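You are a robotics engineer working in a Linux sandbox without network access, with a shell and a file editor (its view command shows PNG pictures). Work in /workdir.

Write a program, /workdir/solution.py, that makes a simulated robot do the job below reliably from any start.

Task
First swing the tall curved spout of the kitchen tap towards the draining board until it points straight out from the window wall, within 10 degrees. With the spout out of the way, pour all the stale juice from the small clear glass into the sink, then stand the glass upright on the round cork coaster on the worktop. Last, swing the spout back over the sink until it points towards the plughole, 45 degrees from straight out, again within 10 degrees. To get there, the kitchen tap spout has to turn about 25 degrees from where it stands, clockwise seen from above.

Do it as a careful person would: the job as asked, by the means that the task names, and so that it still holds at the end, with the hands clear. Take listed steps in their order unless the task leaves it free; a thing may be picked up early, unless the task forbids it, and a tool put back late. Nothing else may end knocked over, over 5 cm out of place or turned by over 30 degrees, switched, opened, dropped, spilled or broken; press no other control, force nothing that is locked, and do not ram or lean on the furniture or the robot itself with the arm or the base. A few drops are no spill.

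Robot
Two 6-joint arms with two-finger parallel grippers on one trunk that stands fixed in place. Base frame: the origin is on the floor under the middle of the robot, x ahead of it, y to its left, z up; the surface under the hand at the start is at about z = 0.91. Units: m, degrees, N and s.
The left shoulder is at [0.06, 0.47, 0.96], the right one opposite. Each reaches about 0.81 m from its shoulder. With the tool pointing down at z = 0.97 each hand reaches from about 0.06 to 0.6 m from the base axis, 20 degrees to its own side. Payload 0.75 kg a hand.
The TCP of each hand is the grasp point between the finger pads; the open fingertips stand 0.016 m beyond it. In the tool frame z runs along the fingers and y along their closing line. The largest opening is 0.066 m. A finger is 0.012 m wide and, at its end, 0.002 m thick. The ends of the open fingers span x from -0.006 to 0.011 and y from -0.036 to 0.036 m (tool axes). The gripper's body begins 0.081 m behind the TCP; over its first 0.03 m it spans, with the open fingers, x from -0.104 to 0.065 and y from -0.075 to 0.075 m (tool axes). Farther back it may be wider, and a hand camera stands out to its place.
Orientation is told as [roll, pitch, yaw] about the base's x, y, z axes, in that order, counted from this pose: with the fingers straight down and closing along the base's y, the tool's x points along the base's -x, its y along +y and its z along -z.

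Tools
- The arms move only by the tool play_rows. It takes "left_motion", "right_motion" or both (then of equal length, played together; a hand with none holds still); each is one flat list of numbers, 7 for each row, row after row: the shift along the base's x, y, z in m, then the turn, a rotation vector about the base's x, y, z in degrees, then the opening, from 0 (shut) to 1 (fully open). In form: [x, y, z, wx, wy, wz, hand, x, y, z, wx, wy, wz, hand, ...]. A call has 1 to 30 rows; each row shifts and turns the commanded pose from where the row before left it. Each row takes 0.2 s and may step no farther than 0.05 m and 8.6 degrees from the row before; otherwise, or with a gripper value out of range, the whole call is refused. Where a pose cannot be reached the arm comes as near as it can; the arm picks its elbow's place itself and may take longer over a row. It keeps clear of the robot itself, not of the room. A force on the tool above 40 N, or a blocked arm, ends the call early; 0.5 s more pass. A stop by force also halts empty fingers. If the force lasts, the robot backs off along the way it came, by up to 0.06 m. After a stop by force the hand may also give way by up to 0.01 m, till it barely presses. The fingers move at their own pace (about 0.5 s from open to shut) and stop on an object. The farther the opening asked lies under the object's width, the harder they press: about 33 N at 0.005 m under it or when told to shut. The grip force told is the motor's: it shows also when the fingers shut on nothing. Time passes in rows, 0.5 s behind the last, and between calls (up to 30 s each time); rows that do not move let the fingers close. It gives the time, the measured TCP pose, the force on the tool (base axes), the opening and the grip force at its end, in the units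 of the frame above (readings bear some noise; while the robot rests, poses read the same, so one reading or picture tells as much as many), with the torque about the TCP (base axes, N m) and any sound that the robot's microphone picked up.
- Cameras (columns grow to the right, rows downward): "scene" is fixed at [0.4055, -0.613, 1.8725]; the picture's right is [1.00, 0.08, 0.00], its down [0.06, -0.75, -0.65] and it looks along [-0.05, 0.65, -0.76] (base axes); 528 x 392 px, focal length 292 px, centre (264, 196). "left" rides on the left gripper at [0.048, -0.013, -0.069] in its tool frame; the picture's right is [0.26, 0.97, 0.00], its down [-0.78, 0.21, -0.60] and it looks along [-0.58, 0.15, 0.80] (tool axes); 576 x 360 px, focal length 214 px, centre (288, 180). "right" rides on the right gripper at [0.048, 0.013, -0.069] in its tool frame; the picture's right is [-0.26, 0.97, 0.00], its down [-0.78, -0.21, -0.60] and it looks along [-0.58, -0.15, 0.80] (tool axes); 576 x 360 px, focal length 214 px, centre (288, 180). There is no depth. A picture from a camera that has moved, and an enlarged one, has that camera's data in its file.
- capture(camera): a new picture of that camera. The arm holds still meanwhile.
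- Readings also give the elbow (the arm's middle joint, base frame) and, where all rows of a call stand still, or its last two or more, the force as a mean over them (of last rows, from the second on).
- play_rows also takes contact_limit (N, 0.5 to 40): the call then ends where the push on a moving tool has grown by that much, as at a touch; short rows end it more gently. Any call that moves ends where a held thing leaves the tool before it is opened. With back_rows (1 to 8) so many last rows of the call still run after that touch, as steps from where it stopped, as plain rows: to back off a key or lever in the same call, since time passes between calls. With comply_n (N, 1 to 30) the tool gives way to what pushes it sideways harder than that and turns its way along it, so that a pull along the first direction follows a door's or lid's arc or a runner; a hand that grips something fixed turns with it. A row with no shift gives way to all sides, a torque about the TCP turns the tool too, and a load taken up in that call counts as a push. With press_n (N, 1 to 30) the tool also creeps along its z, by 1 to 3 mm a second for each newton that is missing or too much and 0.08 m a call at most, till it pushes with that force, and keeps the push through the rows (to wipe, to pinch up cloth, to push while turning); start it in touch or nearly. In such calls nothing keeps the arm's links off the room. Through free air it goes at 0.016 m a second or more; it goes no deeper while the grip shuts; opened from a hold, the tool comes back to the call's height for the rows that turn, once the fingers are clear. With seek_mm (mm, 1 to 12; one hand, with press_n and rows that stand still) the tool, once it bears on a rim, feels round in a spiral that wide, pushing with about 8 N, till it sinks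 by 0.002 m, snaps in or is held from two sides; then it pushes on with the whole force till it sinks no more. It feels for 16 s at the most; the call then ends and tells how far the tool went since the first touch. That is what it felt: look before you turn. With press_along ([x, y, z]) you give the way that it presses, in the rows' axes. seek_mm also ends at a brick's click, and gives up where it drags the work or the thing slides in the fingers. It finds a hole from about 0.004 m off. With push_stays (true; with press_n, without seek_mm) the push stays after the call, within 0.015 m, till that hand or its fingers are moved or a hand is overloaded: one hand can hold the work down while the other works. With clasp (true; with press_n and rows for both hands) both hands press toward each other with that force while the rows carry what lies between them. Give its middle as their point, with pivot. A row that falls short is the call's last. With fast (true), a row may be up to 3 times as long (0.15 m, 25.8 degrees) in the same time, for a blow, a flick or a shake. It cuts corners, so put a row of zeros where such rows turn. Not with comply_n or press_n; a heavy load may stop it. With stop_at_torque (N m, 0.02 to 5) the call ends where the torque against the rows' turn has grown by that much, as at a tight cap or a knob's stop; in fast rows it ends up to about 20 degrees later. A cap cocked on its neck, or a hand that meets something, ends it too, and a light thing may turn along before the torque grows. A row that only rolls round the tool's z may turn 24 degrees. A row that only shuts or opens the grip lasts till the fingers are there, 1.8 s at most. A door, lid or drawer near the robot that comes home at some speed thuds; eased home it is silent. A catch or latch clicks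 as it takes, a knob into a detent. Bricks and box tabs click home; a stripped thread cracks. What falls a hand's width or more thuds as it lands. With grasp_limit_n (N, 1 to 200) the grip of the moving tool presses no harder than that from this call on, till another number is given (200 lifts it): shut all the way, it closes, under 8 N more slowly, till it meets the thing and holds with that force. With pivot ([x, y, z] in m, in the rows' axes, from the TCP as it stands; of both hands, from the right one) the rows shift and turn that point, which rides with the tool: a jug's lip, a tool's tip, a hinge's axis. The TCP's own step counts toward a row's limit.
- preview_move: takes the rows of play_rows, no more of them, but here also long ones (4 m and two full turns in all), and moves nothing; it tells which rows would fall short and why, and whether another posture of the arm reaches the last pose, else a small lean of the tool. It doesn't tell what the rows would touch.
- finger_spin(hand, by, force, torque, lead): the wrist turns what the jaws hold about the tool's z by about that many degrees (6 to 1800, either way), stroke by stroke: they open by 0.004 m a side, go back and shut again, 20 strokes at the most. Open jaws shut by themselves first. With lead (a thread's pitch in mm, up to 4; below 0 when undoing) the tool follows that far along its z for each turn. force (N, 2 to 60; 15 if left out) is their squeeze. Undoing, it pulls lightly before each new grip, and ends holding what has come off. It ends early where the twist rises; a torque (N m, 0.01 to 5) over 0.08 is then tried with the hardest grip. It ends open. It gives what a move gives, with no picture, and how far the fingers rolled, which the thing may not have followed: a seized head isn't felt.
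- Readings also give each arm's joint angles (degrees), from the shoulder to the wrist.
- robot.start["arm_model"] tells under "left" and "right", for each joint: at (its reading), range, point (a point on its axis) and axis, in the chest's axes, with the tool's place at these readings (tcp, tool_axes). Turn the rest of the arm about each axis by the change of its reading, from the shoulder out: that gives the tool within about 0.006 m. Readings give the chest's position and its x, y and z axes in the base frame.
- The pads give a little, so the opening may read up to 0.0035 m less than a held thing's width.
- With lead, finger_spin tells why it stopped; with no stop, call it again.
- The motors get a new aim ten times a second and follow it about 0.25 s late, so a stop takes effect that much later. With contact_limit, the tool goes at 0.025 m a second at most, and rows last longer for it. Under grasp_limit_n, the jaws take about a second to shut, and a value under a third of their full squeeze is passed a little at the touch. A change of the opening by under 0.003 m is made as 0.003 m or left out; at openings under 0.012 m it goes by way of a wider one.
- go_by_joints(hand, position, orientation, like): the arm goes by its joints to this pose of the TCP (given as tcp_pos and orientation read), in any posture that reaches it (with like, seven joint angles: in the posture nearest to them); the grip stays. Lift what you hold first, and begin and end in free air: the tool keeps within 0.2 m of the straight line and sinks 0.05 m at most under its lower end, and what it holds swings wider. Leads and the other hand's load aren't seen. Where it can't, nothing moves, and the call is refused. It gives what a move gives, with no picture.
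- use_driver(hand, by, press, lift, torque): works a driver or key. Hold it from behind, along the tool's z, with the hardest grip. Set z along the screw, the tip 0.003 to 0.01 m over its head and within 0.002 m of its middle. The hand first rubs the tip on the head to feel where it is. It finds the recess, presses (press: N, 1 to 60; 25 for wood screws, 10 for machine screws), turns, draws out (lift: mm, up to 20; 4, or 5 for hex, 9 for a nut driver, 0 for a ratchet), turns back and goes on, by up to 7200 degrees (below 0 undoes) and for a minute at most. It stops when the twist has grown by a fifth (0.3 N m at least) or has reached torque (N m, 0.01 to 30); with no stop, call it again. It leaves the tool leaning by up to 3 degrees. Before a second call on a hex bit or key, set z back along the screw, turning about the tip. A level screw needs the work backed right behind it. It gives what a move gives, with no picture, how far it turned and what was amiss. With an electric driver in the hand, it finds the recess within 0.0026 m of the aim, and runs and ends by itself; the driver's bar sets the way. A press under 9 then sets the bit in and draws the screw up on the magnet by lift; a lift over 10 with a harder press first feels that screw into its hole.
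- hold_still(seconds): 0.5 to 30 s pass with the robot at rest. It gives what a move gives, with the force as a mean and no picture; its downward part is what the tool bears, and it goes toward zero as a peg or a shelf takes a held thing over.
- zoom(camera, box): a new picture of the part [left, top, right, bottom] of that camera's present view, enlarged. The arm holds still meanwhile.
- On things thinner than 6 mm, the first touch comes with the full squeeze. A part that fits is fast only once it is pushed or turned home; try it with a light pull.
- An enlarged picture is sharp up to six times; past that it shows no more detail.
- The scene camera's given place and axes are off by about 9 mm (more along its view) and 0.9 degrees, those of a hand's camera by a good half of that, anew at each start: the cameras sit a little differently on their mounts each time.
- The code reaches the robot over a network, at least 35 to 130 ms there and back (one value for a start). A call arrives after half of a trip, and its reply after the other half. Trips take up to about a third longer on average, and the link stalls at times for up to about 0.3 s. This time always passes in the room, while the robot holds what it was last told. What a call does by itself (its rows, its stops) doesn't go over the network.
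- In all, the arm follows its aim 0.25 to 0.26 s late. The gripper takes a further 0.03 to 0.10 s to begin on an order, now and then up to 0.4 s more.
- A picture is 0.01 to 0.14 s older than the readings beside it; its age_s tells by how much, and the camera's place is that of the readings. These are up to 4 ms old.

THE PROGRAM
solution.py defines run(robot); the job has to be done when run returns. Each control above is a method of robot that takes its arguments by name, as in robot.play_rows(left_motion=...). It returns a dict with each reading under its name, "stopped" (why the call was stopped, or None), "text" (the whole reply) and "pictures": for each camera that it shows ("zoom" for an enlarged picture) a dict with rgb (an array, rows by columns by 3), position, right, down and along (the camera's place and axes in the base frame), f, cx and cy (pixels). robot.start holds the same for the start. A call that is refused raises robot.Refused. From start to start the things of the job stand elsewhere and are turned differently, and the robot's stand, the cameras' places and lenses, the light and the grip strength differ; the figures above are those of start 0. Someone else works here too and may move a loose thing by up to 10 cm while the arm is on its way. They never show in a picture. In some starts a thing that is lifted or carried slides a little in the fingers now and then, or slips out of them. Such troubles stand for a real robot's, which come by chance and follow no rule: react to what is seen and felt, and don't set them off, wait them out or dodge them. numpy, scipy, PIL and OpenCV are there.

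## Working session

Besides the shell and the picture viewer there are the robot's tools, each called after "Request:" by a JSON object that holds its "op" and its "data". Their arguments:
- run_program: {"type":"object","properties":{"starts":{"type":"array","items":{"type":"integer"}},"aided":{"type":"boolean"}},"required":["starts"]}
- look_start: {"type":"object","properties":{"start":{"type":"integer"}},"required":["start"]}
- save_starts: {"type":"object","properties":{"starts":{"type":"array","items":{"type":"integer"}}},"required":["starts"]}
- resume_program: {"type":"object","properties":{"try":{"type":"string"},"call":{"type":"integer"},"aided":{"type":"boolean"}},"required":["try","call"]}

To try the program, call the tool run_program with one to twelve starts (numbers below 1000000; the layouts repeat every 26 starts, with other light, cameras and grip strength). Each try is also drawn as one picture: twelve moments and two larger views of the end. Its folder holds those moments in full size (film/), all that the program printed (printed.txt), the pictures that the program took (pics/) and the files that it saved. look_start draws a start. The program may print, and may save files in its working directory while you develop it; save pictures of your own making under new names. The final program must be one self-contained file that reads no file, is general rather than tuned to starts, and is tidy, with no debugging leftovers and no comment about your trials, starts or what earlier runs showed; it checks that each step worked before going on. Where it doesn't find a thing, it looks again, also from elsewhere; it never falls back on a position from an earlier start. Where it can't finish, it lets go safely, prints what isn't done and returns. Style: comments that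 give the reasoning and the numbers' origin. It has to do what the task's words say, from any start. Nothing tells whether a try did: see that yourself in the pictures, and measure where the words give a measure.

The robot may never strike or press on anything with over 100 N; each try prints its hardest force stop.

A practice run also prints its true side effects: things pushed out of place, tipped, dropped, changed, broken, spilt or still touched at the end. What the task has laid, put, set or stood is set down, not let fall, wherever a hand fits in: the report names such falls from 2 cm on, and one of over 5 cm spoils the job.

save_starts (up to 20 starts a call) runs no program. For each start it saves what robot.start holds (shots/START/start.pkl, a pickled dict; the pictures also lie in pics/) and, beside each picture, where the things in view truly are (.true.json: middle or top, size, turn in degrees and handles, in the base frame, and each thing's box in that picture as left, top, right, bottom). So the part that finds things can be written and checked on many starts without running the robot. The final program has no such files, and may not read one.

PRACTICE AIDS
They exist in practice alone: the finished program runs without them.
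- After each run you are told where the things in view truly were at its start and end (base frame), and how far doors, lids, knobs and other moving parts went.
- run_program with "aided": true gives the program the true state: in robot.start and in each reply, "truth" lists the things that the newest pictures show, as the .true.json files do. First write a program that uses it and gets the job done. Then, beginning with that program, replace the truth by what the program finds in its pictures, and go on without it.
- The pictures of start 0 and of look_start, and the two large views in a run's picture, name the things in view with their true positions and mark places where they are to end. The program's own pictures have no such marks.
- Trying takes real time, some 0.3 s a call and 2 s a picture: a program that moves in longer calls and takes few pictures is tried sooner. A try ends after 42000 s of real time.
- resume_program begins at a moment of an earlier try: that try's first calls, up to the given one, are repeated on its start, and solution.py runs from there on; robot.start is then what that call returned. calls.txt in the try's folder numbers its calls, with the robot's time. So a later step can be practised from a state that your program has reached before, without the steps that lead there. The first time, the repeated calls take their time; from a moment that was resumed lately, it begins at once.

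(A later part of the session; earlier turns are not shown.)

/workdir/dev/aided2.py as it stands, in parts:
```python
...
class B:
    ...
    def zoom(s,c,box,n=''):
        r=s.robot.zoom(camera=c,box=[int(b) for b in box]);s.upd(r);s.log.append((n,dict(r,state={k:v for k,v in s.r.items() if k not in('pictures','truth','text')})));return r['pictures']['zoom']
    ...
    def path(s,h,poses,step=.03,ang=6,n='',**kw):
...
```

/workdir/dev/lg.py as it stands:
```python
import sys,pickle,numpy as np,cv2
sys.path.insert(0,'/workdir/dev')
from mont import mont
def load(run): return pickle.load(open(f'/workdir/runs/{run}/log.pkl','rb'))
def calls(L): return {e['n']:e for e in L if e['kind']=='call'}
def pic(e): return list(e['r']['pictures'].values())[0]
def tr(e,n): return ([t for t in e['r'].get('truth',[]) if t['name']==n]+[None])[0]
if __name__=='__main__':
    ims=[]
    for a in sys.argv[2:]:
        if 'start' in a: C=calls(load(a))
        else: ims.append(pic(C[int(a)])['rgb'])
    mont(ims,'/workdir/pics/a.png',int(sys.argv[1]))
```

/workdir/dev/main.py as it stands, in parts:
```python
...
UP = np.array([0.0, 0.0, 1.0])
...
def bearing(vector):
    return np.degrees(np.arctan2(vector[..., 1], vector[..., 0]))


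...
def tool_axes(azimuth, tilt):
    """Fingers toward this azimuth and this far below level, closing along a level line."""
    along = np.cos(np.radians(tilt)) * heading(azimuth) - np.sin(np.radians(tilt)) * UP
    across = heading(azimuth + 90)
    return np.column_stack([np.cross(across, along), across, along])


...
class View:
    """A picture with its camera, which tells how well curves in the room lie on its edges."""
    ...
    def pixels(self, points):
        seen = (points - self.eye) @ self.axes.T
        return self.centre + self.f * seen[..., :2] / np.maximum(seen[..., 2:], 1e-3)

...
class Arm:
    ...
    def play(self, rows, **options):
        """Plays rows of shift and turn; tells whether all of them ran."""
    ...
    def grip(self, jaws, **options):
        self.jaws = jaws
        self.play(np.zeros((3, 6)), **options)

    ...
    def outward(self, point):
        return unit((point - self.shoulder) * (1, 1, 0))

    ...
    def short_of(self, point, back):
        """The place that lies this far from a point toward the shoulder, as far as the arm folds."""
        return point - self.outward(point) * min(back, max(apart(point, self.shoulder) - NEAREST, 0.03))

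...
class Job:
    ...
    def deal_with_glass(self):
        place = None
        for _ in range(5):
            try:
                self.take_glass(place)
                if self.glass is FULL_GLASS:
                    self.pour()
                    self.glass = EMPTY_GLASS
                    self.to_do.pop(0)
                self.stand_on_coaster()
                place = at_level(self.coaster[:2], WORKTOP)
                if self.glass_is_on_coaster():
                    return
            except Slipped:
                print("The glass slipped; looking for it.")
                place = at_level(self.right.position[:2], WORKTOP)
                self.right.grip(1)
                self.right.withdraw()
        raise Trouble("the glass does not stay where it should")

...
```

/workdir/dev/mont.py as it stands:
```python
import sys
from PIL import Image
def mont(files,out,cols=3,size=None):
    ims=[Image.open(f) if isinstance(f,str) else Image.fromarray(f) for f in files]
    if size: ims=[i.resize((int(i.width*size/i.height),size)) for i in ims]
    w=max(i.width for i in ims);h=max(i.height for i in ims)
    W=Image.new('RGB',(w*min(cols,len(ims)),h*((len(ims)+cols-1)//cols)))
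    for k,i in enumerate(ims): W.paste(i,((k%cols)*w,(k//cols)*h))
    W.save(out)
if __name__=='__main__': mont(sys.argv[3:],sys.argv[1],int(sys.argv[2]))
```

```bash
cd /workdir && sed -n '/^45 /,/^53 /p' runs/009_start9/log.txt | grep fit; sed -n '/^72 /,/^112 /p' runs/009_start9/log.txt | sed 's/take_glass\///; s/stand_on_coaster/soc/' | cut -c1-150; sed -n '/^44 /,/^52 /p' runs/009_start5/log.txt | grep fit; python dev/ov.py 3 009_start5 44 47 49 51 009_start9 48 51
```

```text
     fit sight_coaster/find/fits [0.4142, -0.3145, 0.9112, 1.9, -0.9781, 0.04] 0.50 (0.49) 1.0s
     fit sight_coaster/find/fits [0.4174, -0.3187, 0.9068, -5.5, -3.8, 0.04] 0.47 (0.00) 0.4s
     fit held_foot [-0.0014, 0.0115, -13.5] 0.46 (0.00) 0.2s
72 t103.7 close_in r n3 d[11, -2, -34] at[310, -354, 974] F[-3, 0, 10] o65.5 g0 q[-39, 153, -2, 20]  
73 t104.4 close_in r n1 d[3, -1, -5] at[312, -355, 966] F[-5, -1, 7] o65.5 g0 q[-38, 153, 1, 20]  
74 capture right close_in/look G[0.381, -0.325, 0.954] tilt0 z0.916 C[0.412, -0.314]
     fit close_in/find/fits [0.3845, -0.3254, 0.9158, 2.5, -3.1, 0.04] 0.64 (0.45) 0.3s
75 t106.0 close_in r n3 d[29, 10, -6] at[338, -347, 956] F[-10, -6, 0] o65.5 g0 q[-29, 150, 0, 16]  
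76 t106.9 close_in r n1 d[3, 2, 5] at[341, -346, 960] F[-10, -5, -2] o65.5 g0 q[-29, 149, -1, 15]  
77 capture right close_in/look G[0.381, -0.325, 0.954] tilt0 z0.916 C[0.412, -0.314]
     fit close_in/find/fits [0.3899, -0.3251, 0.9137, 2.8, -5.5, 0.04] 0.60 (0.00) 0.3s
78 t108.2 close_in r n2 d[25, 10, -6] at[365, -336, 955] F[-10, -5, -1] o65.5 g0 q[-22, 146, 0, 12]  
79 capture right close_in/look G[0.381, -0.325, 0.954] tilt0 z0.916 C[0.412, -0.314]
     fit close_in/find/fits [0.3841, -0.327, 0.9157, 2.7, -0.805, 0.04] 0.59 (0.00) 0.1s
80 t109.5 close_in r n3 d[19, 7, 1] at[384, -328, 956] F[-12, -4, 1] o65.5 g0 q[-18, 142, 1, 11]  
81 t110.8 lift/grip r n3 d[0, 0, 0] at[386, -328, 956] F[-10, -3, 1] o50.9 g33 q[-18, 142, 2, 11]  
82 t112.2 lift r n4 d[0, 0, 31] at[387, -328, 975] F[3, -1, -12] o50.9 g33 q[-20, 138, -2, 18]  
83 t113.2 lift r n2 d[-2, 0, 12] at[386, -326, 988] F[3, 1, -13] o50.9 g33 q[-22, 138, -1, 19]  
84 t115.4 soc/sight_coaster r n6 d[-101, 31, -1] at[289, -296, 1000] F[1, 1, -1] o0.0 g25 q[-39, 147, 2, 25] stopped in row 6 (right hand): the held t
85 t117.0 grip r n3 d[0, 0, 0] at[289, -295, 1000] F[-3, 0, 1] o65.9 g0 q[-39, 147, 3, 25]  
86 t118.5 withdraw r n5 d[-40, -30, 20] at[252, -325, 1020] F[12, 6, 4] o65.9 g0 q[-52, 148, 0, 39]  
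87 t119.7 withdraw r n3 d[0, 0, 30] at[248, -326, 1050] F[-8, -4, -10] o65.9 g0 q[-44, 133, 0, 60]  
88 t120.7 survey_glass r n2 d[-37, -28, 0] at[217, -352, 1053] F[7, 7, 6] o65.9 g0 q[-49, 133, 0, 71]  
89 capture right survey_glass/look G[0.264, -0.324, 0.937] tilt90 z0.898 C[0.412, -0.314]
     fit survey_glass/find/fits [0.4229, -0.3162, 0.9332, 1.7, 0.8845, 0.04] 0.31 (0.28) 1.0s
90 t123.1 survey_glass r n4 d[100, -9, 17] at[309, -363, 1066] F[-9, -2, -6] o65.9 g0 q[-33, 123, 0, 65]  
91 capture right survey_glass/look G[0.264, -0.324, 0.937] tilt90 z0.898 C[0.412, -0.314]
     fit survey_glass/find/fits [0.556, -0.3857, 0.9471, 1.8, 12.8, 0.04] 0.33 (0.33) 1.1s
92 t126.0 survey_glass r n6 d[134, -42, 4] at[442, -404, 1068] F[-12, -1, -6] o65.9 g0 q[-11, 104, 0, 61]  
93 capture right survey_glass/look G[0.264, -0.324, 0.937] tilt90 z0.898 C[0.412, -0.314]
     fit survey_glass/find/fits [0.5975, -0.4489, 0.9514, 4.4, -0.0216, 0.04] 0.26 (0.26) 1.0s
94 capture scene locate/scene_view G[0.264, -0.324, 0.937] tilt90 z0.898 C[0.412, -0.314]
     fit locate/fits [0.3738, -0.1549, 0.91, 0.0, 0.0, 0.04] 0.32 (0.32) 0.2s
95 zoom scene locate/enlarged G[0.264, -0.324, 0.937] tilt90 z0.898 C[0.412, -0.314]
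     fit locate/fits [0.3673, -0.1721, 0.8958, 1.475, 3.1, 0.04] 0.25 (0.24) 0.3s
96 zoom scene locate/enlarged G[0.264, -0.324, 0.937] tilt90 z0.898 C[0.412, -0.314]
     fit locate/fits [0.5957, -0.2255, 0.8926, -3.5, 2.1, 0.04] 0.26 (0.25) 0.4s
97 zoom scene locate/enlarged G[0.264, -0.324, 0.937] tilt90 z0.898 C[0.412, -0.314]
     fit locate/fits [0.5397, -0.1436, 0.9158, -3.7, -0.325, 0.04] 0.25 (0.23) 0.4s
98 zoom scene locate/enlarged G[0.264, -0.324, 0.937] tilt90 z0.898 C[0.412, -0.314]
     fit locate/fits [0.3391, -0.7564, 0.9195, 0.075, 7.6, 0.04] 0.26 (0.00) 0.2s
99 zoom scene locate/enlarged G[0.264, -0.324, 0.937] tilt90 z0.898 C[0.412, -0.314]
     fit locate/fits [0.3705, -0.0293, 0.9018, -1.8, 1.425, 0.04] 0.18 (0.16) 0.3s
100 capture right locate/look G[0.264, -0.324, 0.937] tilt90 z0.898 C[0.412, -0.314]
     fit locate/fits [0.6878, -0.2975, 0.91, 0.0, 0.0, 0.04] 0.25 (0.23) 0.2s
101 zoom right locate/enlarged G[0.264, -0.324, 0.937] tilt90 z0.898 C[0.412, -0.314]
     fit locate/fits [0.6787, -0.3031, 0.9264, -4.3, 4.1, 0.04] 0.25 (0.25) 0.3s
102 zoom right locate/enlarged G[0.264, -0.324, 0.937] tilt90 z0.898 C[0.412, -0.314]
     fit locate/fits [0.6489, -0.1346, 0.9122, -4.4, 2.0, 0.04] 0.20 (0.18) 0.3s
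103 zoom right locate/enlarged G[0.264, -0.324, 0.937] tilt90 z0.898 C[0.412, -0.314]
     fit locate/fits [0.6802, -0.3845, 0.9086, 3.4, 9.8, 0.04] 0.18 (0.15) 0.3s
104 zoom right locate/enlarged G[0.264, -0.324, 0.937] tilt90 z0.898 C[0.412, -0.314]
     fit locate/fits [0.711, -0.5414, 0.9148, 8.3, -9.8, 0.04] 0.22 (0.15) 0.3s
105 zoom right locate/enlarged G[0.264, -0.324, 0.937] tilt90 z0.898 C[0.412, -0.314]
     fit locate/fits [0.6622, -0.5252, 0.9257, -3.5, 1.135, 0.04] 0.19 (0.19) 0.3s
106 t133.7 locate/lookouts r n10 d[-213, 103, 42] at[238, -300, 1110] F[7, 4, 2] o65.9 g0 q[-32, 112, 0, 83]  
107 capture scene locate/scene_view G[0.264, -0.324, 0.937] tilt90 z0.898 C[0.412, -0.314]
     fit locate/fits [0.3744, -0.1493, 0.91, 0.0, 0.0, 0.04] 0.32 (0.32) 0.2s
108 zoom scene locate/enlarged G[0.264, -0.324, 0.937] tilt90 z0.898 C[0.412, -0.314]
     fit locate/fits [0.3676, -0.1682, 0.8984, 1.2, 3.5, 0.04] 0.26 (0.25) 0.2s
109 zoom scene locate/enlarged G[0.264, -0.324, 0.937] tilt90 z0.898 C[0.412, -0.314]
     fit locate/fits [0.5958, -0.2252, 0.8896, -3.0, 1.6, 0.04] 0.25 (0.00) 0.3s
110 zoom scene locate/enlarged G[0.264, -0.324, 0.937] tilt90 z0.898 C[0.412, -0.314]
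     fit locate/fits [0.5418, -0.1399, 0.9209, 1.48, -2.3, 0.04] 0.25 (0.25) 0.3s
111 zoom scene locate/enlarged G[0.264, -0.324, 0.937] tilt90 z0.898 C[0.412, -0.314]
     fit locate/fits [0.3661, -0.0541, 0.8862, -0.975, 2.6, 0.04] 0.19 (0.18) 0.3s
112 zoom scene locate/enlarged G[0.264, -0.324, 0.937] tilt90 z0.898 C[0.412, -0.314]
     fit sight_coaster/find/fits [0.4356, -0.3873, 0.9075, -1.1346, -4.3, 0.04] 0.51 (0.00) 1.1s
     fit sight_coaster/find/fits [0.4422, -0.3978, 0.8934, 4.4, -5.8, 0.04] 0.20 (0.19) 0.3s
     fit sight_coaster/find/fits [0.4172, -0.3805, 0.9156, 0.4061, -0.4731, 0.04] 0.44 (0.00) 1.1s
     fit sight_coaster/find/fits [0.4496, -0.3533, 0.898, -4.7, 1.8, 0.04] 0.30 (0.26) 0.3s
     fit held_foot [-0.0049, -0.0017, -6.7] 0.44 (0.29) 0.2s
```

View /workdir/pics/a.png

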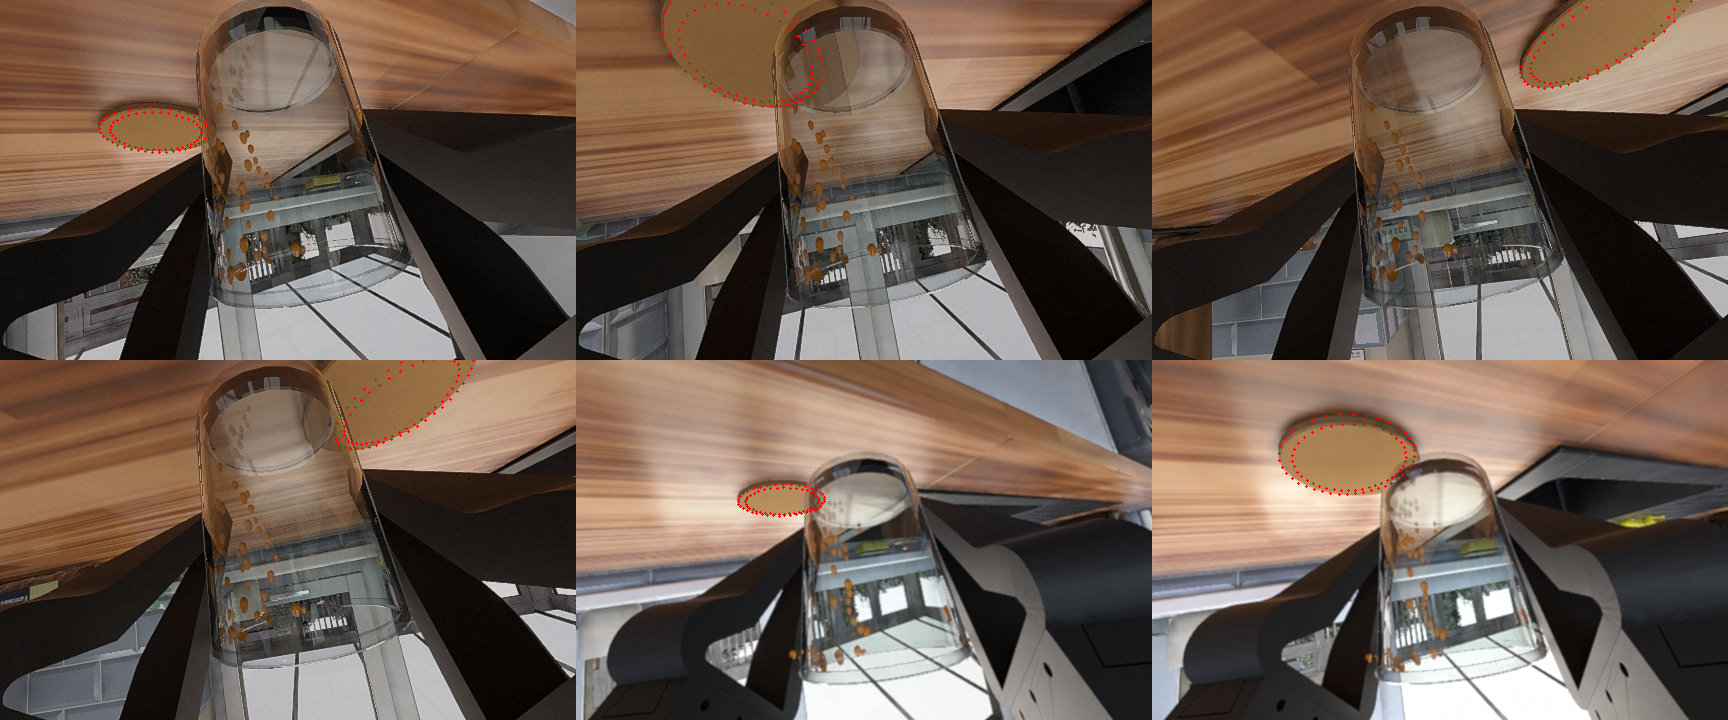

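```bash
cd /workdir && sed -n '58,64p' runs/009_start9/calls.txt | cut -c1-200; python - <<'E'
s=open('dev/main.py').read()
s+='''
def run(robot):
    arm = Arm(robot, "right"); arm.jaws = 0
    g = np.array([.412,-.314,.95])
    def snap():
        robot.capture(camera="right")
        robot.zoom(camera="scene", box=BOX)
    v = View(robot.capture(camera="scene")["pictures"]["scene"]); u = v.pixels(g)
    BOX = [int(x) for x in (u[0]-44,u[1]-33,u[0]+44,u[1]+33)]
    snap(); arm.grip(1); snap()
    start = arm.position; end = arm.short_of(start, 0.05) + 0.02*UP
    rows=[]
    a0=arm.axes; a1=tool_axes(bearing(arm.outward(end)),45)
    row=np.r_[end-start,Rotation.from_matrix(a1@a0.T).as_rotvec(degrees=True)]/5
    for i in range(5):
        arm.play([row]); snap()
'''
open('solution.py','w').write(s+open('dev/wrap.py').read())
E
```

```text
58 86.9 s play_rows
59 87.8 s play_rows
60 88.8 s play_rows
61 90.6 s play_rows
62 92.2 s play_rows
63 93.4 s play_rows
64 94.8 s play_rows
```

Request:
{"op": "resume_program", "data": {"try": "009_start9", "call": 60, "aided": true}}

```text
start 9: the program ran to its end; ended at 95 s after 21 calls; force stops 0; side effects: small glass is still touched; picture: runs/010_start9/film.png
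truly, at the start (base frame, m): kitchen tap spout middle [0.696, 0.309, 1.279], turned to 25.0 degrees (shut 0.0, open 60.0); small glass middle [0.312, -0.188, 0.948], turned 24.0 degrees; kitchen sink top [0.56, 0.098, 0.748], turned -90.0 degrees; coaster middle [0.411, -0.315, 0.913], turned 97.0 degrees; cutlery top drawer middle [0.476, -0.458, 0.779], slid to 0.0 (shut 0.0, open 0.42); dish cloth middle [0.667, 0.489, 0.932], its own corners [[0.576, 0.519, 0.918], [0.657, 0.452, 0.918], [0.791, 0.464, 0.918], [0.705, 0.522, 0.957]], 28% lying open
truly, at the end (base frame, m): kitchen tap spout middle [0.688, 0.339, 1.279], turned to 4.4 degrees (shut 0.0, open 60.0); small glass middle [0.372, -0.322, 0.954], turned 6.0 degrees; kitchen sink top [0.56, 0.098, 0.748], turned -90.0 degrees; coaster middle [0.411, -0.314, 0.913], turned 98.0 degrees; dish cloth middle [0.667, 0.489, 0.932], its own corners [[0.576, 0.519, 0.918], [0.657, 0.452, 0.918], [0.791, 0.464, 0.918], [0.705, 0.522, 0.957]], 28% lying open
truly, parts that move: kitchen tap spout turns from 0 (shut) to 60 (open) degrees: 25 at the start, 4.4 to 25.6 on the way, 4.4 at the end; cutlery top drawer slides from 0 (shut) to 420 (open) mm: 0 at the start, 0 to 0 on the way, 0 at the end; kitchen tap lever turns from 0 (shut) to 40 (open) degrees: 0 at the start, 0 to 0 on the way, 0 at the end; cutlery second drawer slides from 0 (shut) to 420 (open) mm: 0 at the start, 0 to 0 on the way, 0 at the end
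```

```bash
cd /workdir && grep -v "fit \|capture right" runs/010_start9/log.txt | cut -c1-140; python - <<'E'
import sys; sys.path.insert(0,'dev')
import lg,cv2
from mont import mont
C=lg.calls(lg.load('010_start9'))
a=[cv2.resize(lg.pic(C[n])['rgb'],(432,300)) for n in (3,6,12,18)]+[cv2.resize(lg.pic(C[n])['rgb'],(432,300)) for n in (2,5,11,17)]
mont(a,'pics/a.png',4)
E
```

```text
1 capture scene  G[0.421, -0.313, 0.954] tilt1 z0.916 C[0.412, -0.314]
3 zoom scene snap G[0.421, -0.313, 0.954] tilt1 z0.916 C[0.412, -0.314]
4 t90.3 grip r n3 d[0, 0, 0] at[424, -317, 944] F[-6, -4, 25] o65.2 g0 q[-7, 128, 0, 23]  
6 zoom scene snap G[0.42, -0.307, 0.954] tilt0 z0.916 C[0.412, -0.314]
7 t91.2  r n1 d[-9, -4, 4] at[419, -319, 944] F[19, 7, 21] o65.3 g0 q[-8, 131, 0, 21]  
9 zoom scene snap G[0.417, -0.308, 0.954] tilt0 z0.916 C[0.412, -0.314]
10 t92.0  r n1 d[-9, -4, 4] at[408, -323, 944] F[15, 5, 16] o65.5 g0 q[-11, 134, 0, 19]  
12 zoom scene snap G[0.405, -0.311, 0.954] tilt1 z0.916 C[0.412, -0.314]
13 t92.8  r n1 d[-9, -4, 4] at[396, -327, 944] F[14, 4, 14] o65.5 g0 q[-13, 137, 0, 16]  
15 zoom scene snap G[0.395, -0.315, 0.954] tilt1 z0.916 C[0.412, -0.314]
16 t93.7  r n1 d[-9, -4, 4] at[385, -331, 944] F[16, 5, 10] o65.5 g0 q[-16, 140, -3, 15]  
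18 zoom scene snap G[0.384, -0.319, 0.954] tilt1 z0.916 C[0.412, -0.314]
19 t94.5  r n1 d[-9, -4, 4] at[374, -335, 944] F[11, 7, 6] o65.9 g0 q[-18, 143, -3, 13]  
21 zoom scene snap G[0.372, -0.323, 0.954] tilt7 z0.913 C[0.411, -0.314]
```

View /workdir/pics/a.png

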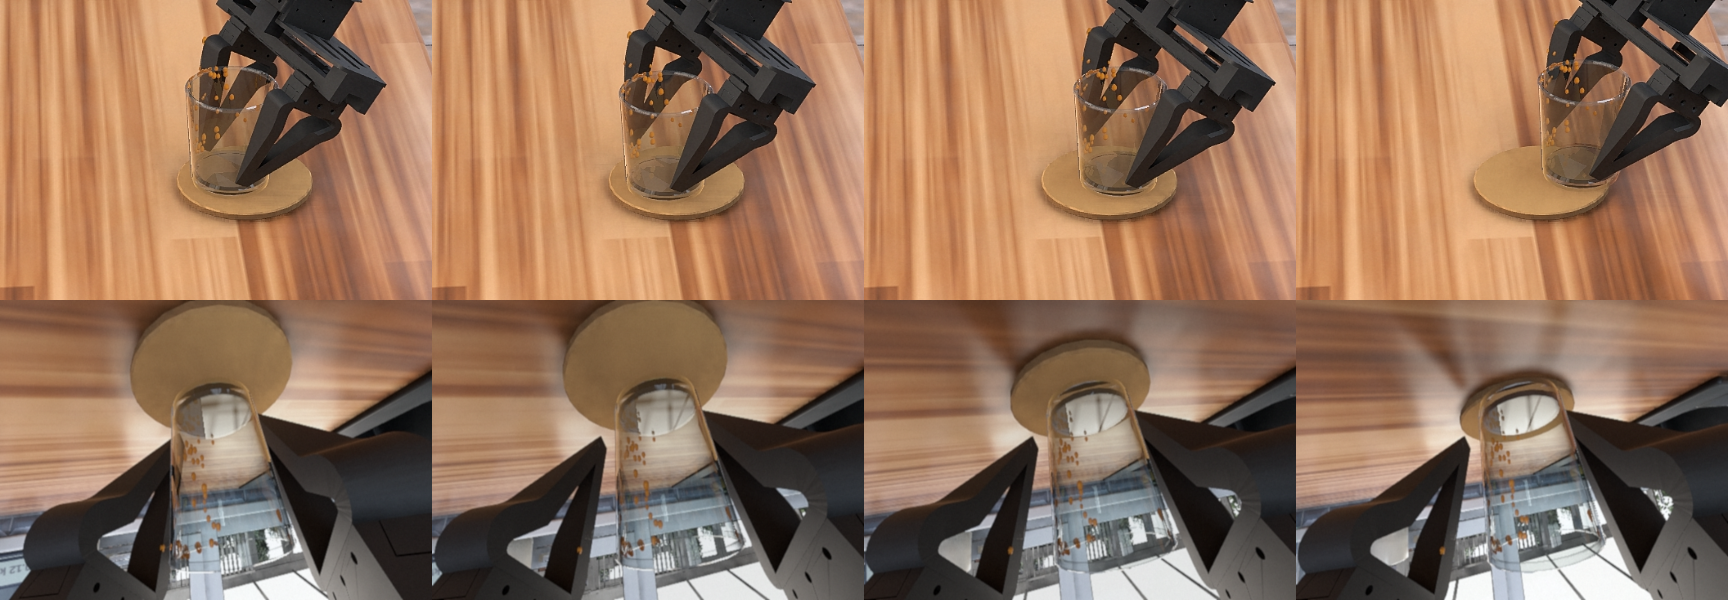

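```bash
cd /workdir && grep "^84 " runs/009_start9/log.txt | cut -c100-400; python - <<'E'
s=open('dev/main.py').read()
s+='''
def run(robot):
    arm = Arm(robot, "right"); arm.jaws = 0
    g = np.array([.33,-.31,.96])
    def snap():
        robot.zoom(camera="scene", box=BOX)
    v = View(robot.capture(camera="scene")["pictures"]["scene"]); u = v.pixels(g)
    BOX = [int(x) for x in (u[0]-56,u[1]-42,u[0]+56,u[1]+42)]
    start = arm.position; end = start+(-.101,.031,0)
    a0=arm.axes; a1=tool_axes(bearing(arm.outward(end)),45)
    row=np.r_[end-start,Rotation.from_matrix(a1@a0.T).as_rotvec(degrees=True)]/8
    for i in range(8):
        arm.play([row]); snap()
        if arm.opening<.04: snap(); break
'''
open('solution.py','w').write(s+open('dev/wrap.py').read())
E
```

```text
g25 q[-39, 147, 2, 25] stopped in row 6 (right hand): the held thing left the tool; the commanded pose is now the measured one 
```

Request:
{"op": "resume_program", "data": {"try": "009_start9", "call": 83, "aided": true}}

```text
start 9: the program ran to its end; ended at 120 s after 17 calls; force stops 0; side effects: small glass is still touched; picture: runs/011_start9/film.png
truly, at the start (base frame, m): kitchen tap spout middle [0.696, 0.309, 1.279], turned to 25.0 degrees (shut 0.0, open 60.0); small glass middle [0.312, -0.188, 0.948], turned 24.0 degrees; kitchen sink top [0.56, 0.098, 0.748], turned -90.0 degrees; coaster middle [0.411, -0.315, 0.913], turned 97.0 degrees; cutlery top drawer middle [0.476, -0.458, 0.779], slid to 0.0 (shut 0.0, open 0.42); dish cloth middle [0.667, 0.489, 0.932], its own corners [[0.576, 0.519, 0.918], [0.657, 0.452, 0.918], [0.791, 0.464, 0.918], [0.705, 0.522, 0.957]], 28% lying open
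truly, at the end (base frame, m): kitchen tap spout middle [0.688, 0.339, 1.279], turned to 4.4 degrees (shut 0.0, open 60.0); small glass middle [0.286, -0.297, 0.996], turned 17.0 degrees; kitchen sink top [0.56, 0.098, 0.748], turned -90.0 degrees; coaster middle [0.412, -0.314, 0.913], turned 97.0 degrees; dish cloth middle [0.667, 0.489, 0.932], its own corners [[0.576, 0.519, 0.918], [0.657, 0.452, 0.918], [0.791, 0.464, 0.918], [0.705, 0.522, 0.957]], 28% lying open
truly, parts that move: kitchen tap spout turns from 0 (shut) to 60 (open) degrees: 25 at the start, 4.4 to 25 on the way, 4.4 at the end; cutlery top drawer slides from 0 (shut) to 420 (open) mm: 0 at the start, 0 to 0 on the way, 0 at the end
```

```bash
cd /workdir && wc -l dev/main.py && sed -n 1,330p dev/main.py
```

```text
876 dev/main.py
"""Pour a glass of juice into the sink, with the tap's spout swung aside meanwhile.

The left hand swings the spout; the right hand carries the glass. A thing is
found by laying its outline over a picture and moving that until it lies on the
picture's edges. The scene camera tells roughly where things are. As the hands
lie some degrees and millimetres off their readings, each hand makes its last
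approach in steps, by its own camera. Units: m, degrees, N; base frame.
"""
import itertools

import cv2
import numpy as np
from scipy.spatial.transform import Rotation

UP = np.array([0.0, 0.0, 1.0])
WORKTOP = 0.91  # from the robot's description

# Shapes of the things, measured in pictures of them. Their places are searched for.
DECK = WORKTOP + 0.007  # top of the sink unit
BASIN = np.array([0.30, 0.43])  # the basin's opening: front to back, and across
DECK_FRONT, DECK_BACK, DECK_END = -0.195, 0.255, -0.262  # the unit's edges, from the basin's middle
RISER_FROM_BASIN = (0.212, 0.247)  # where the tap is mounted on the unit
TAP_REACH = 0.212  # from the riser to the spout's hanging end
RISER_FOOT_Z, BEND_Z, TIP_Z = 1.01, 1.293, 1.18
PIPE_R, HEAD_R = 0.011, 0.012
COASTER_R, COASTER_TOP = 0.045, WORKTOP + 0.006
GLASS_H, RIM_R, FOOT_R = 0.075, 0.0295, 0.025
FLOOR_H, FLOOR_R, TAPER = 0.007, 0.0242, 0.06  # the inside of the glass
# A finger's outline near its tip as the hand camera sees it (tool axes, jaws open).
FINGER = np.array([[-0.0111, 0.036, -0.014], [0, 0.033, 0.016], [0.0096, 0.033, 0.016], [0.0152, 0.0493, -0.014]])

# The spout's angle from straight out. The task allows 10 degrees and a picture gives it to about 3.
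SPOUT_ASIDE, SPOUT_BACK, SPOUT_SLACK = 0.0, 45.0, 6.0
SPOUT_LEAST = 3.0  # straight out is the swivel's end stop, so the hand aims no farther than this
SPOUT_GRIP_Z = 1.22  # the middle of the spout's straight end
SPOUT_TILT = 13  # fingers slightly down: the wrist then stays 20 degrees from its straight, singular posture

GLASS_GRIP_H = 0.04  # above the centre of weight, where the glass is 0.055 m wide
GLASS_TILT = 45  # fingers this far down keep the hand camera off the worktop and the hand away from the rim
CARRY_Z = DECK + 0.03 + GLASS_GRIP_H  # low, so that a slip does little harm
NEAREST = 0.19  # the arm is nearly folded with a tilted hand this close to its shoulder
# The approach to the glass: way back from it, height over the grip, tilt, and how far the glass may seem
# to shift from one look to the next (the way covered times the hand's 6 degrees, and the fit's error).
APPROACH = ((0.095, 0.055, 52, 0.025), (0.08, 0.018, GLASS_TILT, 0.018),
            (0.045, 0.005, GLASS_TILT, 0.012), (0.022, 0.0, GLASS_TILT, 0.010))
MOVED = 0.14  # a thing may be moved by 0.1 m, and the scene camera is off by up to 0.04 m


class Trouble(Exception):
    """The job cannot be finished."""


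class Slipped(Exception):
    """The glass has left the fingers."""


# ---------------------------------------------------------------- geometry

def heading(degrees):
    angle = np.radians(degrees)
    return np.stack([np.cos(angle), np.sin(angle), np.zeros_like(angle)], -1)


def bearing(vector):
    return np.degrees(np.arctan2(vector[..., 1], vector[..., 0]))


def unit(vector):
    return vector / (np.linalg.norm(vector, axis=-1, keepdims=True) + 1e-12)


def apart(a, b):
    """Distance seen from above."""
    return float(np.linalg.norm(a[:2] - b[:2]))


def at_level(xy, z):
    xy = np.asarray(xy, float)
    return np.concatenate([xy, np.broadcast_to(z, xy.shape[:-1])[..., None]], -1)


def turned(vector):
    """The matrix of a rotation vector given in degrees."""
    return Rotation.from_rotvec(vector, degrees=True).as_matrix()


def tool_axes(azimuth, tilt):
    """Fingers toward this azimuth and this far below level, closing along a level line."""
    along = np.cos(np.radians(tilt)) * heading(azimuth) - np.sin(np.radians(tilt)) * UP
    across = heading(azimuth + 90)
    return np.column_stack([np.cross(across, along), across, along])


def line(a, b, count):
    """Points from a to b; like all curves here, for many poses at once."""
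    return a[..., None, :] + (b - a)[..., None, :] * np.linspace(0, 1, count)[:, None]


def arc(middle, radius, start, end, count):
    return middle[:, None] + np.reshape(radius, (-1, 1, 1)) * heading(np.linspace(start, end, count, axis=-1))


# ---------------------------------------------------------------- pictures

class View:
    """A picture with its camera, which tells how well curves in the room lie on its edges."""

    def __init__(self, picture, shift=0.0):
        self.rgb = np.asarray(picture["rgb"], np.float32)
        self.eye = np.array(picture["position"], float) + shift
        self.axes = np.array([picture["right"], picture["down"], picture["along"]], float)
        self.f = float(picture["f"])
        self.centre = np.array([picture["cx"], picture["cy"]], float)
        self.size = np.array(self.rgb.shape[1::-1])
        self._maps = {}

    def pixels(self, points):
        seen = (points - self.eye) @ self.axes.T
        return self.centre + self.f * seen[..., :2] / np.maximum(seen[..., 2:], 1e-3)

    def scale(self, point):
        """Pixels to the metre at this point."""
        return self.f / max((point - self.eye) @ self.axes[2], 0.02)

    def slide(self, point, normal, onto):
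        """The point moved along its line of sight to the plane through `onto`."""
        ray = point - self.eye
        return self.eye + ray * ((onto - self.eye) @ normal) / (ray @ normal)

    def channel(self, name):
        """Colour measures that are ratios, so that they hold in bright and in dim light."""
        if name not in self._maps:
            r, g, b = cv2.split(cv2.GaussianBlur(self.rgb, (0, 0), 0.7))
            if name == "shade":
                image = np.log(self.rgb + 25)
            elif name == "dark":
                image = -np.log(r + g + b + 60)
            elif name == "warm":  # wood, cork and juice against the grey sink
                image = np.clip((r - b) / (r + 15), 0, 0.4)
            elif name == "pale":  # the floor of the glass greys what lies under it
                image = -np.clip((r - b) / (r + 10), 0, 0.6)
            elif name == "cork":  # hue: cork is yellower than the wood, even in glare
                image = np.clip((g - b) / (np.maximum(r - b, 0.25 * r) + 10), 0.25, 0.75)
            else:  # "juice": it has next to no blue, and less green than the yellow cloth
                image = (np.minimum(r, g / 0.55) - b) / (r + 10) - 3 * np.maximum(g / (r + 10) - 0.76, 0)
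                image = np.clip(image, 0.45, 1)
            self._maps[name] = image
        return self._maps[name]

    @staticmethod
    def _read(image, pixels):
        flat = np.clip(pixels.reshape(-1, 2) - 0.5, -9, 9999).astype(np.float32)
        padded = np.zeros((-(-len(flat) // 1024) * 1024, 2), np.float32)  # remap wants a block
        padded[:len(flat)] = flat
        values = cv2.remap(image, padded.reshape(-1, 1024, 2), None, cv2.INTER_LINEAR)
        return values.reshape(len(padded), -1)[:len(flat)].reshape(*pixels.shape[:-1], -1)

    def values(self, name, points):
        return self._read(self.channel(name), self.pixels(points))[..., 0]

    def _steps(self, name, blur, curve):
        """The height of the picture's step across and along each piece of a curve."""
        if (name, blur) not in self._maps:
            soft = cv2.GaussianBlur(self.channel(name), (0, 0), blur)
            gain = np.sqrt(2 * np.pi) * np.hypot(blur, 0.7) / 8  # a sharp step reads its height at any blur
            self._maps[name, blur] = [cv2.Sobel(soft, cv2.CV_32F, dx, 1 - dx) * gain for dx in (1, 0)]
        pixels = self.pixels(curve)
        middle = (pixels[..., 1:, :] + pixels[..., :-1, :]) / 2
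        way = unit(np.diff(pixels, axis=-2)).astype(np.float32)
        gx, gy = (self._read(slope, middle) for slope in self._maps[name, blur])
        inside = ((middle > 4) & (middle < self.size - 4)).all(-1)[..., None]
        return inside * (gx * way[..., 1:] - gy * way[..., :1]), gx * way[..., :1] + gy * way[..., 1:]

    def edge(self, blur, curve, half=0.12):
        """0 to 1 for each piece: an edge of any colour runs along it. A step of `half` gives 0.5."""
        across, along = (np.sqrt((step ** 2).mean(-1)) for step in self._steps("shade", blur, curve))
        clear = np.maximum(across - 1.5 * along, 0)
        return clear / (clear + half)

    def roughness(self, curve):
        """For each piece: how much the picture changes along it."""
        return np.abs(self._steps("shade", 1.0, curve)[1]).mean(-1)

    def border(self, name, blur, curve, half):
        """As edge, but this colour measure has to be higher on the curve's left."""
        across, along = self._steps(name, blur, curve)
        clear = np.maximum(across[..., 0] - np.abs(along[..., 0]), 0)
        return clear / (clear + half)


def climb(score, pose, step):
    """Go uphill from a pose in halving steps. A number whose step is zero stays."""
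    moves = np.array(list(itertools.product(*[(0, -1, 1) if s else (0,) for s in step])))
    moves = moves[np.abs(moves).sum(1) <= 3] * step
    for scale in (1, 0.5, 0.25):
        for _ in range(12):
            scores = score(pose + scale * moves)
            best = int(np.argmax(scores))
            pose = pose + scale * moves[best]
            if best == 0:
                break
    return pose, float(scores[best])


def search(score, blurs, centre, reach, step, tries=4):
    """The best fits as (pose, score), best first: a grid on the blurred picture, then climbs on sharper ones."""
    step = np.array(step, float)
    ticks = [c + s * np.arange(-round(r / s), round(r / s) + 1) if r else [c] for c, r, s in zip(centre, reach, step)]
    poses = np.stack(np.meshgrid(*ticks, indexing="ij"), -1).reshape(-1, len(ticks))
    scores = np.concatenate([score(part, blurs[0]) for part in np.array_split(poses, len(poses) // 3000 + 1)])
    fits = []
    while len(fits) < tries and np.isfinite(scores).any():
        pose = poses[np.argmax(scores)]
        scores[(np.abs(poses - pose) <= 2.5 * step).all(1)] = -np.inf
        for blur in blurs:
            pose, value = climb(lambda p: score(p, blur), pose, step / 2 * blur / blurs[0])
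        fits.append((pose, value))
    return sorted(fits, key=lambda fit: -fit[1])


# ---------------------------------------------------------------- the things' outlines
# A pose is x, y, z, then a lean about x and about y (which also takes up a hand
# camera's error of angle), then the juice's level.

def lean_of(poses):
    return turned(at_level(poses[..., 3:5], 0.0))


def placed(shape, poses, eye):
    """The curves of a shape, which is drawn upright at the origin, at each pose."""
    lean = lean_of(poses)
    curves = shape(np.einsum("nji,nj->ni", lean, eye - poses[:, :3]), poses[:, 5])
    return [poses[:, None, :3] + curve @ lean.transpose(0, 2, 1) for curve in curves]


def lean_cost(poses):
    """Keeps a fit upright unless the picture says otherwise."""
    return 0.0003 * (poses[:, 3:5] ** 2).sum(1)


def tap_score(view, poses, blur):
    """Here a pose is the riser's place and the spout's bearing. A pipe has an edge on both
    sides, unlike a window frame, and is smooth lengthwise, unlike the gap between two pipes."""
    riser, back = poses[:, :3], heading(poses[:, 3])

    def point(out, z):
        return riser - out * back + (z - SPOUT_GRIP_Z) * UP

    turn = np.linspace(0, np.pi, 21)[:, None]
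    bend = point(TAP_REACH / 2, BEND_Z)[:, None] + TAP_REACH / 2 * (np.sin(turn) * UP + np.cos(turn) * back[:, None])
    pipes = ((line(point(0, RISER_FOOT_Z), point(0, BEND_Z), 17), PIPE_R), (bend, PIPE_R),
             (line(point(TAP_REACH, BEND_Z), point(TAP_REACH, TIP_Z), 15), HEAD_R))
    pieces = []
    for axis, radius in pipes:
        side = radius * unit(np.cross(np.gradient(axis, axis=1), axis - view.eye))
        left, right = (view.edge(blur, axis + s * side) + 0.02 for s in (1, -1))
        rough = (view.roughness(axis + 0.4 * side) + view.roughness(axis - 0.4 * side)) / 2
        pieces.append(np.sqrt(left * right) * 0.2 / (0.2 + rough))
    return np.hstack(pieces).mean(1)


def head_shape(eye, _):
    """The spout's straight end: its sides, its tip, and lines that run up its face from the tip."""
    tip, side = (TIP_Z - SPOUT_GRIP_Z) * UP, HEAD_R * heading(bearing(eye) + 90)
    sides = [line(tip + s * side, tip + s * side + (BEND_Z - TIP_Z - 0.01) * UP, 17) for s in (1, -1)]
    face = [line(tip + s * side + 0.003 * UP, tip + s * side + 0.05 * UP, 13) for s in (-0.7, -0.25, 0.25, 0.7)]
    return [*sides, line(tip - side, tip + side, 7), *face]


def head_score(view, poses, blur):
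    """From close by, highlights make edges inside a pipe too. Only the head is smooth lengthwise up to a cut end."""
    left, right, tip, *face = placed(head_shape, poses, view.eye)
    left, right, tip = (view.edge(blur, curve) + 0.02 for curve in (left, right, tip))
    smooth = 0.04 / (0.04 + np.hstack([view.roughness(curve) for curve in face]).mean(1))
    return smooth * np.sqrt(np.sqrt(left * right).mean(1) * tip.mean(1)) - lean_cost(poses)


def cone_outline(eye, low, low_r, high, high_r):
    """The near arc of a cone's foot, its two sides, and the near and far arcs of its top."""
    foot, top = (np.broadcast_to(np.multiply.outer(z, UP), eye.shape) for z in (low, high))
    radius_at_eye = low_r + (high_r - low_r) * (eye[:, 2] - low) / (high - low)
    half = np.degrees(np.arccos(np.clip(radius_at_eye / (np.hypot(eye[:, 0], eye[:, 1]) + 1e-9), -0.99, 0.99)))
    first, last = bearing(eye) - half, bearing(eye) + half
    bottom, near = arc(foot, low_r, first, last, 15), arc(top, high_r, last, first, 15)
    sides = line(bottom[:, -1], near[:, 0], 9), line(near[:, -1], bottom[:, 0], 9)
    return [bottom, *sides, near, arc(top, high_r, last, first + 360, 15)]


def juice_shape(eye, level):
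    level = np.clip(level, 0.015, GLASS_H - 0.005)
    return cone_outline(eye, FLOOR_H, FLOOR_R, level, FLOOR_R + TAPER * (level - FLOOR_H))


def juice_score(view, poses, blur):
    """The orange ends at the surface's near arc where the window glares in it, else at its far arc."""
    curves = placed(juice_shape, poses, view.eye)
    bottom, right, left, near, far = (view.border("juice", blur, curve, 0.15).mean(1) for curve in curves)
    return (bottom + right + left + np.maximum(0.8 * near, 0.5 * far)) / 3.8 - lean_cost(poses)


def empty_shape(eye, _):
    origin = np.zeros_like(eye)
    sides = cone_outline(eye, 0.0, FOOT_R, GLASS_H, RIM_R)[1:3]
    return [arc(origin + FLOOR_H * UP, FLOOR_R, 0, 360, 31), arc(origin + GLASS_H * UP, RIM_R, 0, 360, 31), *sides]


def empty_score(view, poses, blur):
    """The empty glass shows by its pale floor, and faintly by its rim and sides."""
    floor, *walls = placed(empty_shape, poses, view.eye)
    rim, right, left = (view.edge(blur, curve, 0.06).mean(1) for curve in walls)
    return (2 * view.border("pale", blur, floor, 0.06).mean(1) + rim + (right + left) / 2) / 4 - lean_cost(poses)


def coaster_shape(eye, _):
    return [arc(np.zeros_like(eye), COASTER_R * share, 0, 360, 41) for share in (1, 0.85)]


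def coaster_score(view, poses, blur):
    """A round border that has cork's colour inside it."""
    ring, inner = placed(coaster_shape, poses, view.eye)
    hue, warm = view.values("cork", inner[:, 1:]), view.values("warm", inner[:, 1:])
    cork = (hue > 0.42) & (hue < 0.72) & (warm > 0.25) & (view.values("juice", inner[:, 1:]) < 0.75)
    return (cork * (2 * view.border("cork", blur, ring, 0.04) + view.edge(blur, ring))).mean(1) / 3 - lean_cost(poses)


class Thing:
    """A loose thing: its score, the level that it is measured at, and the least score that counts as seen."""

    def __init__(self, name, score, level, least):
        self.name, self.score, self.level, self.least = name, score, level, least
```

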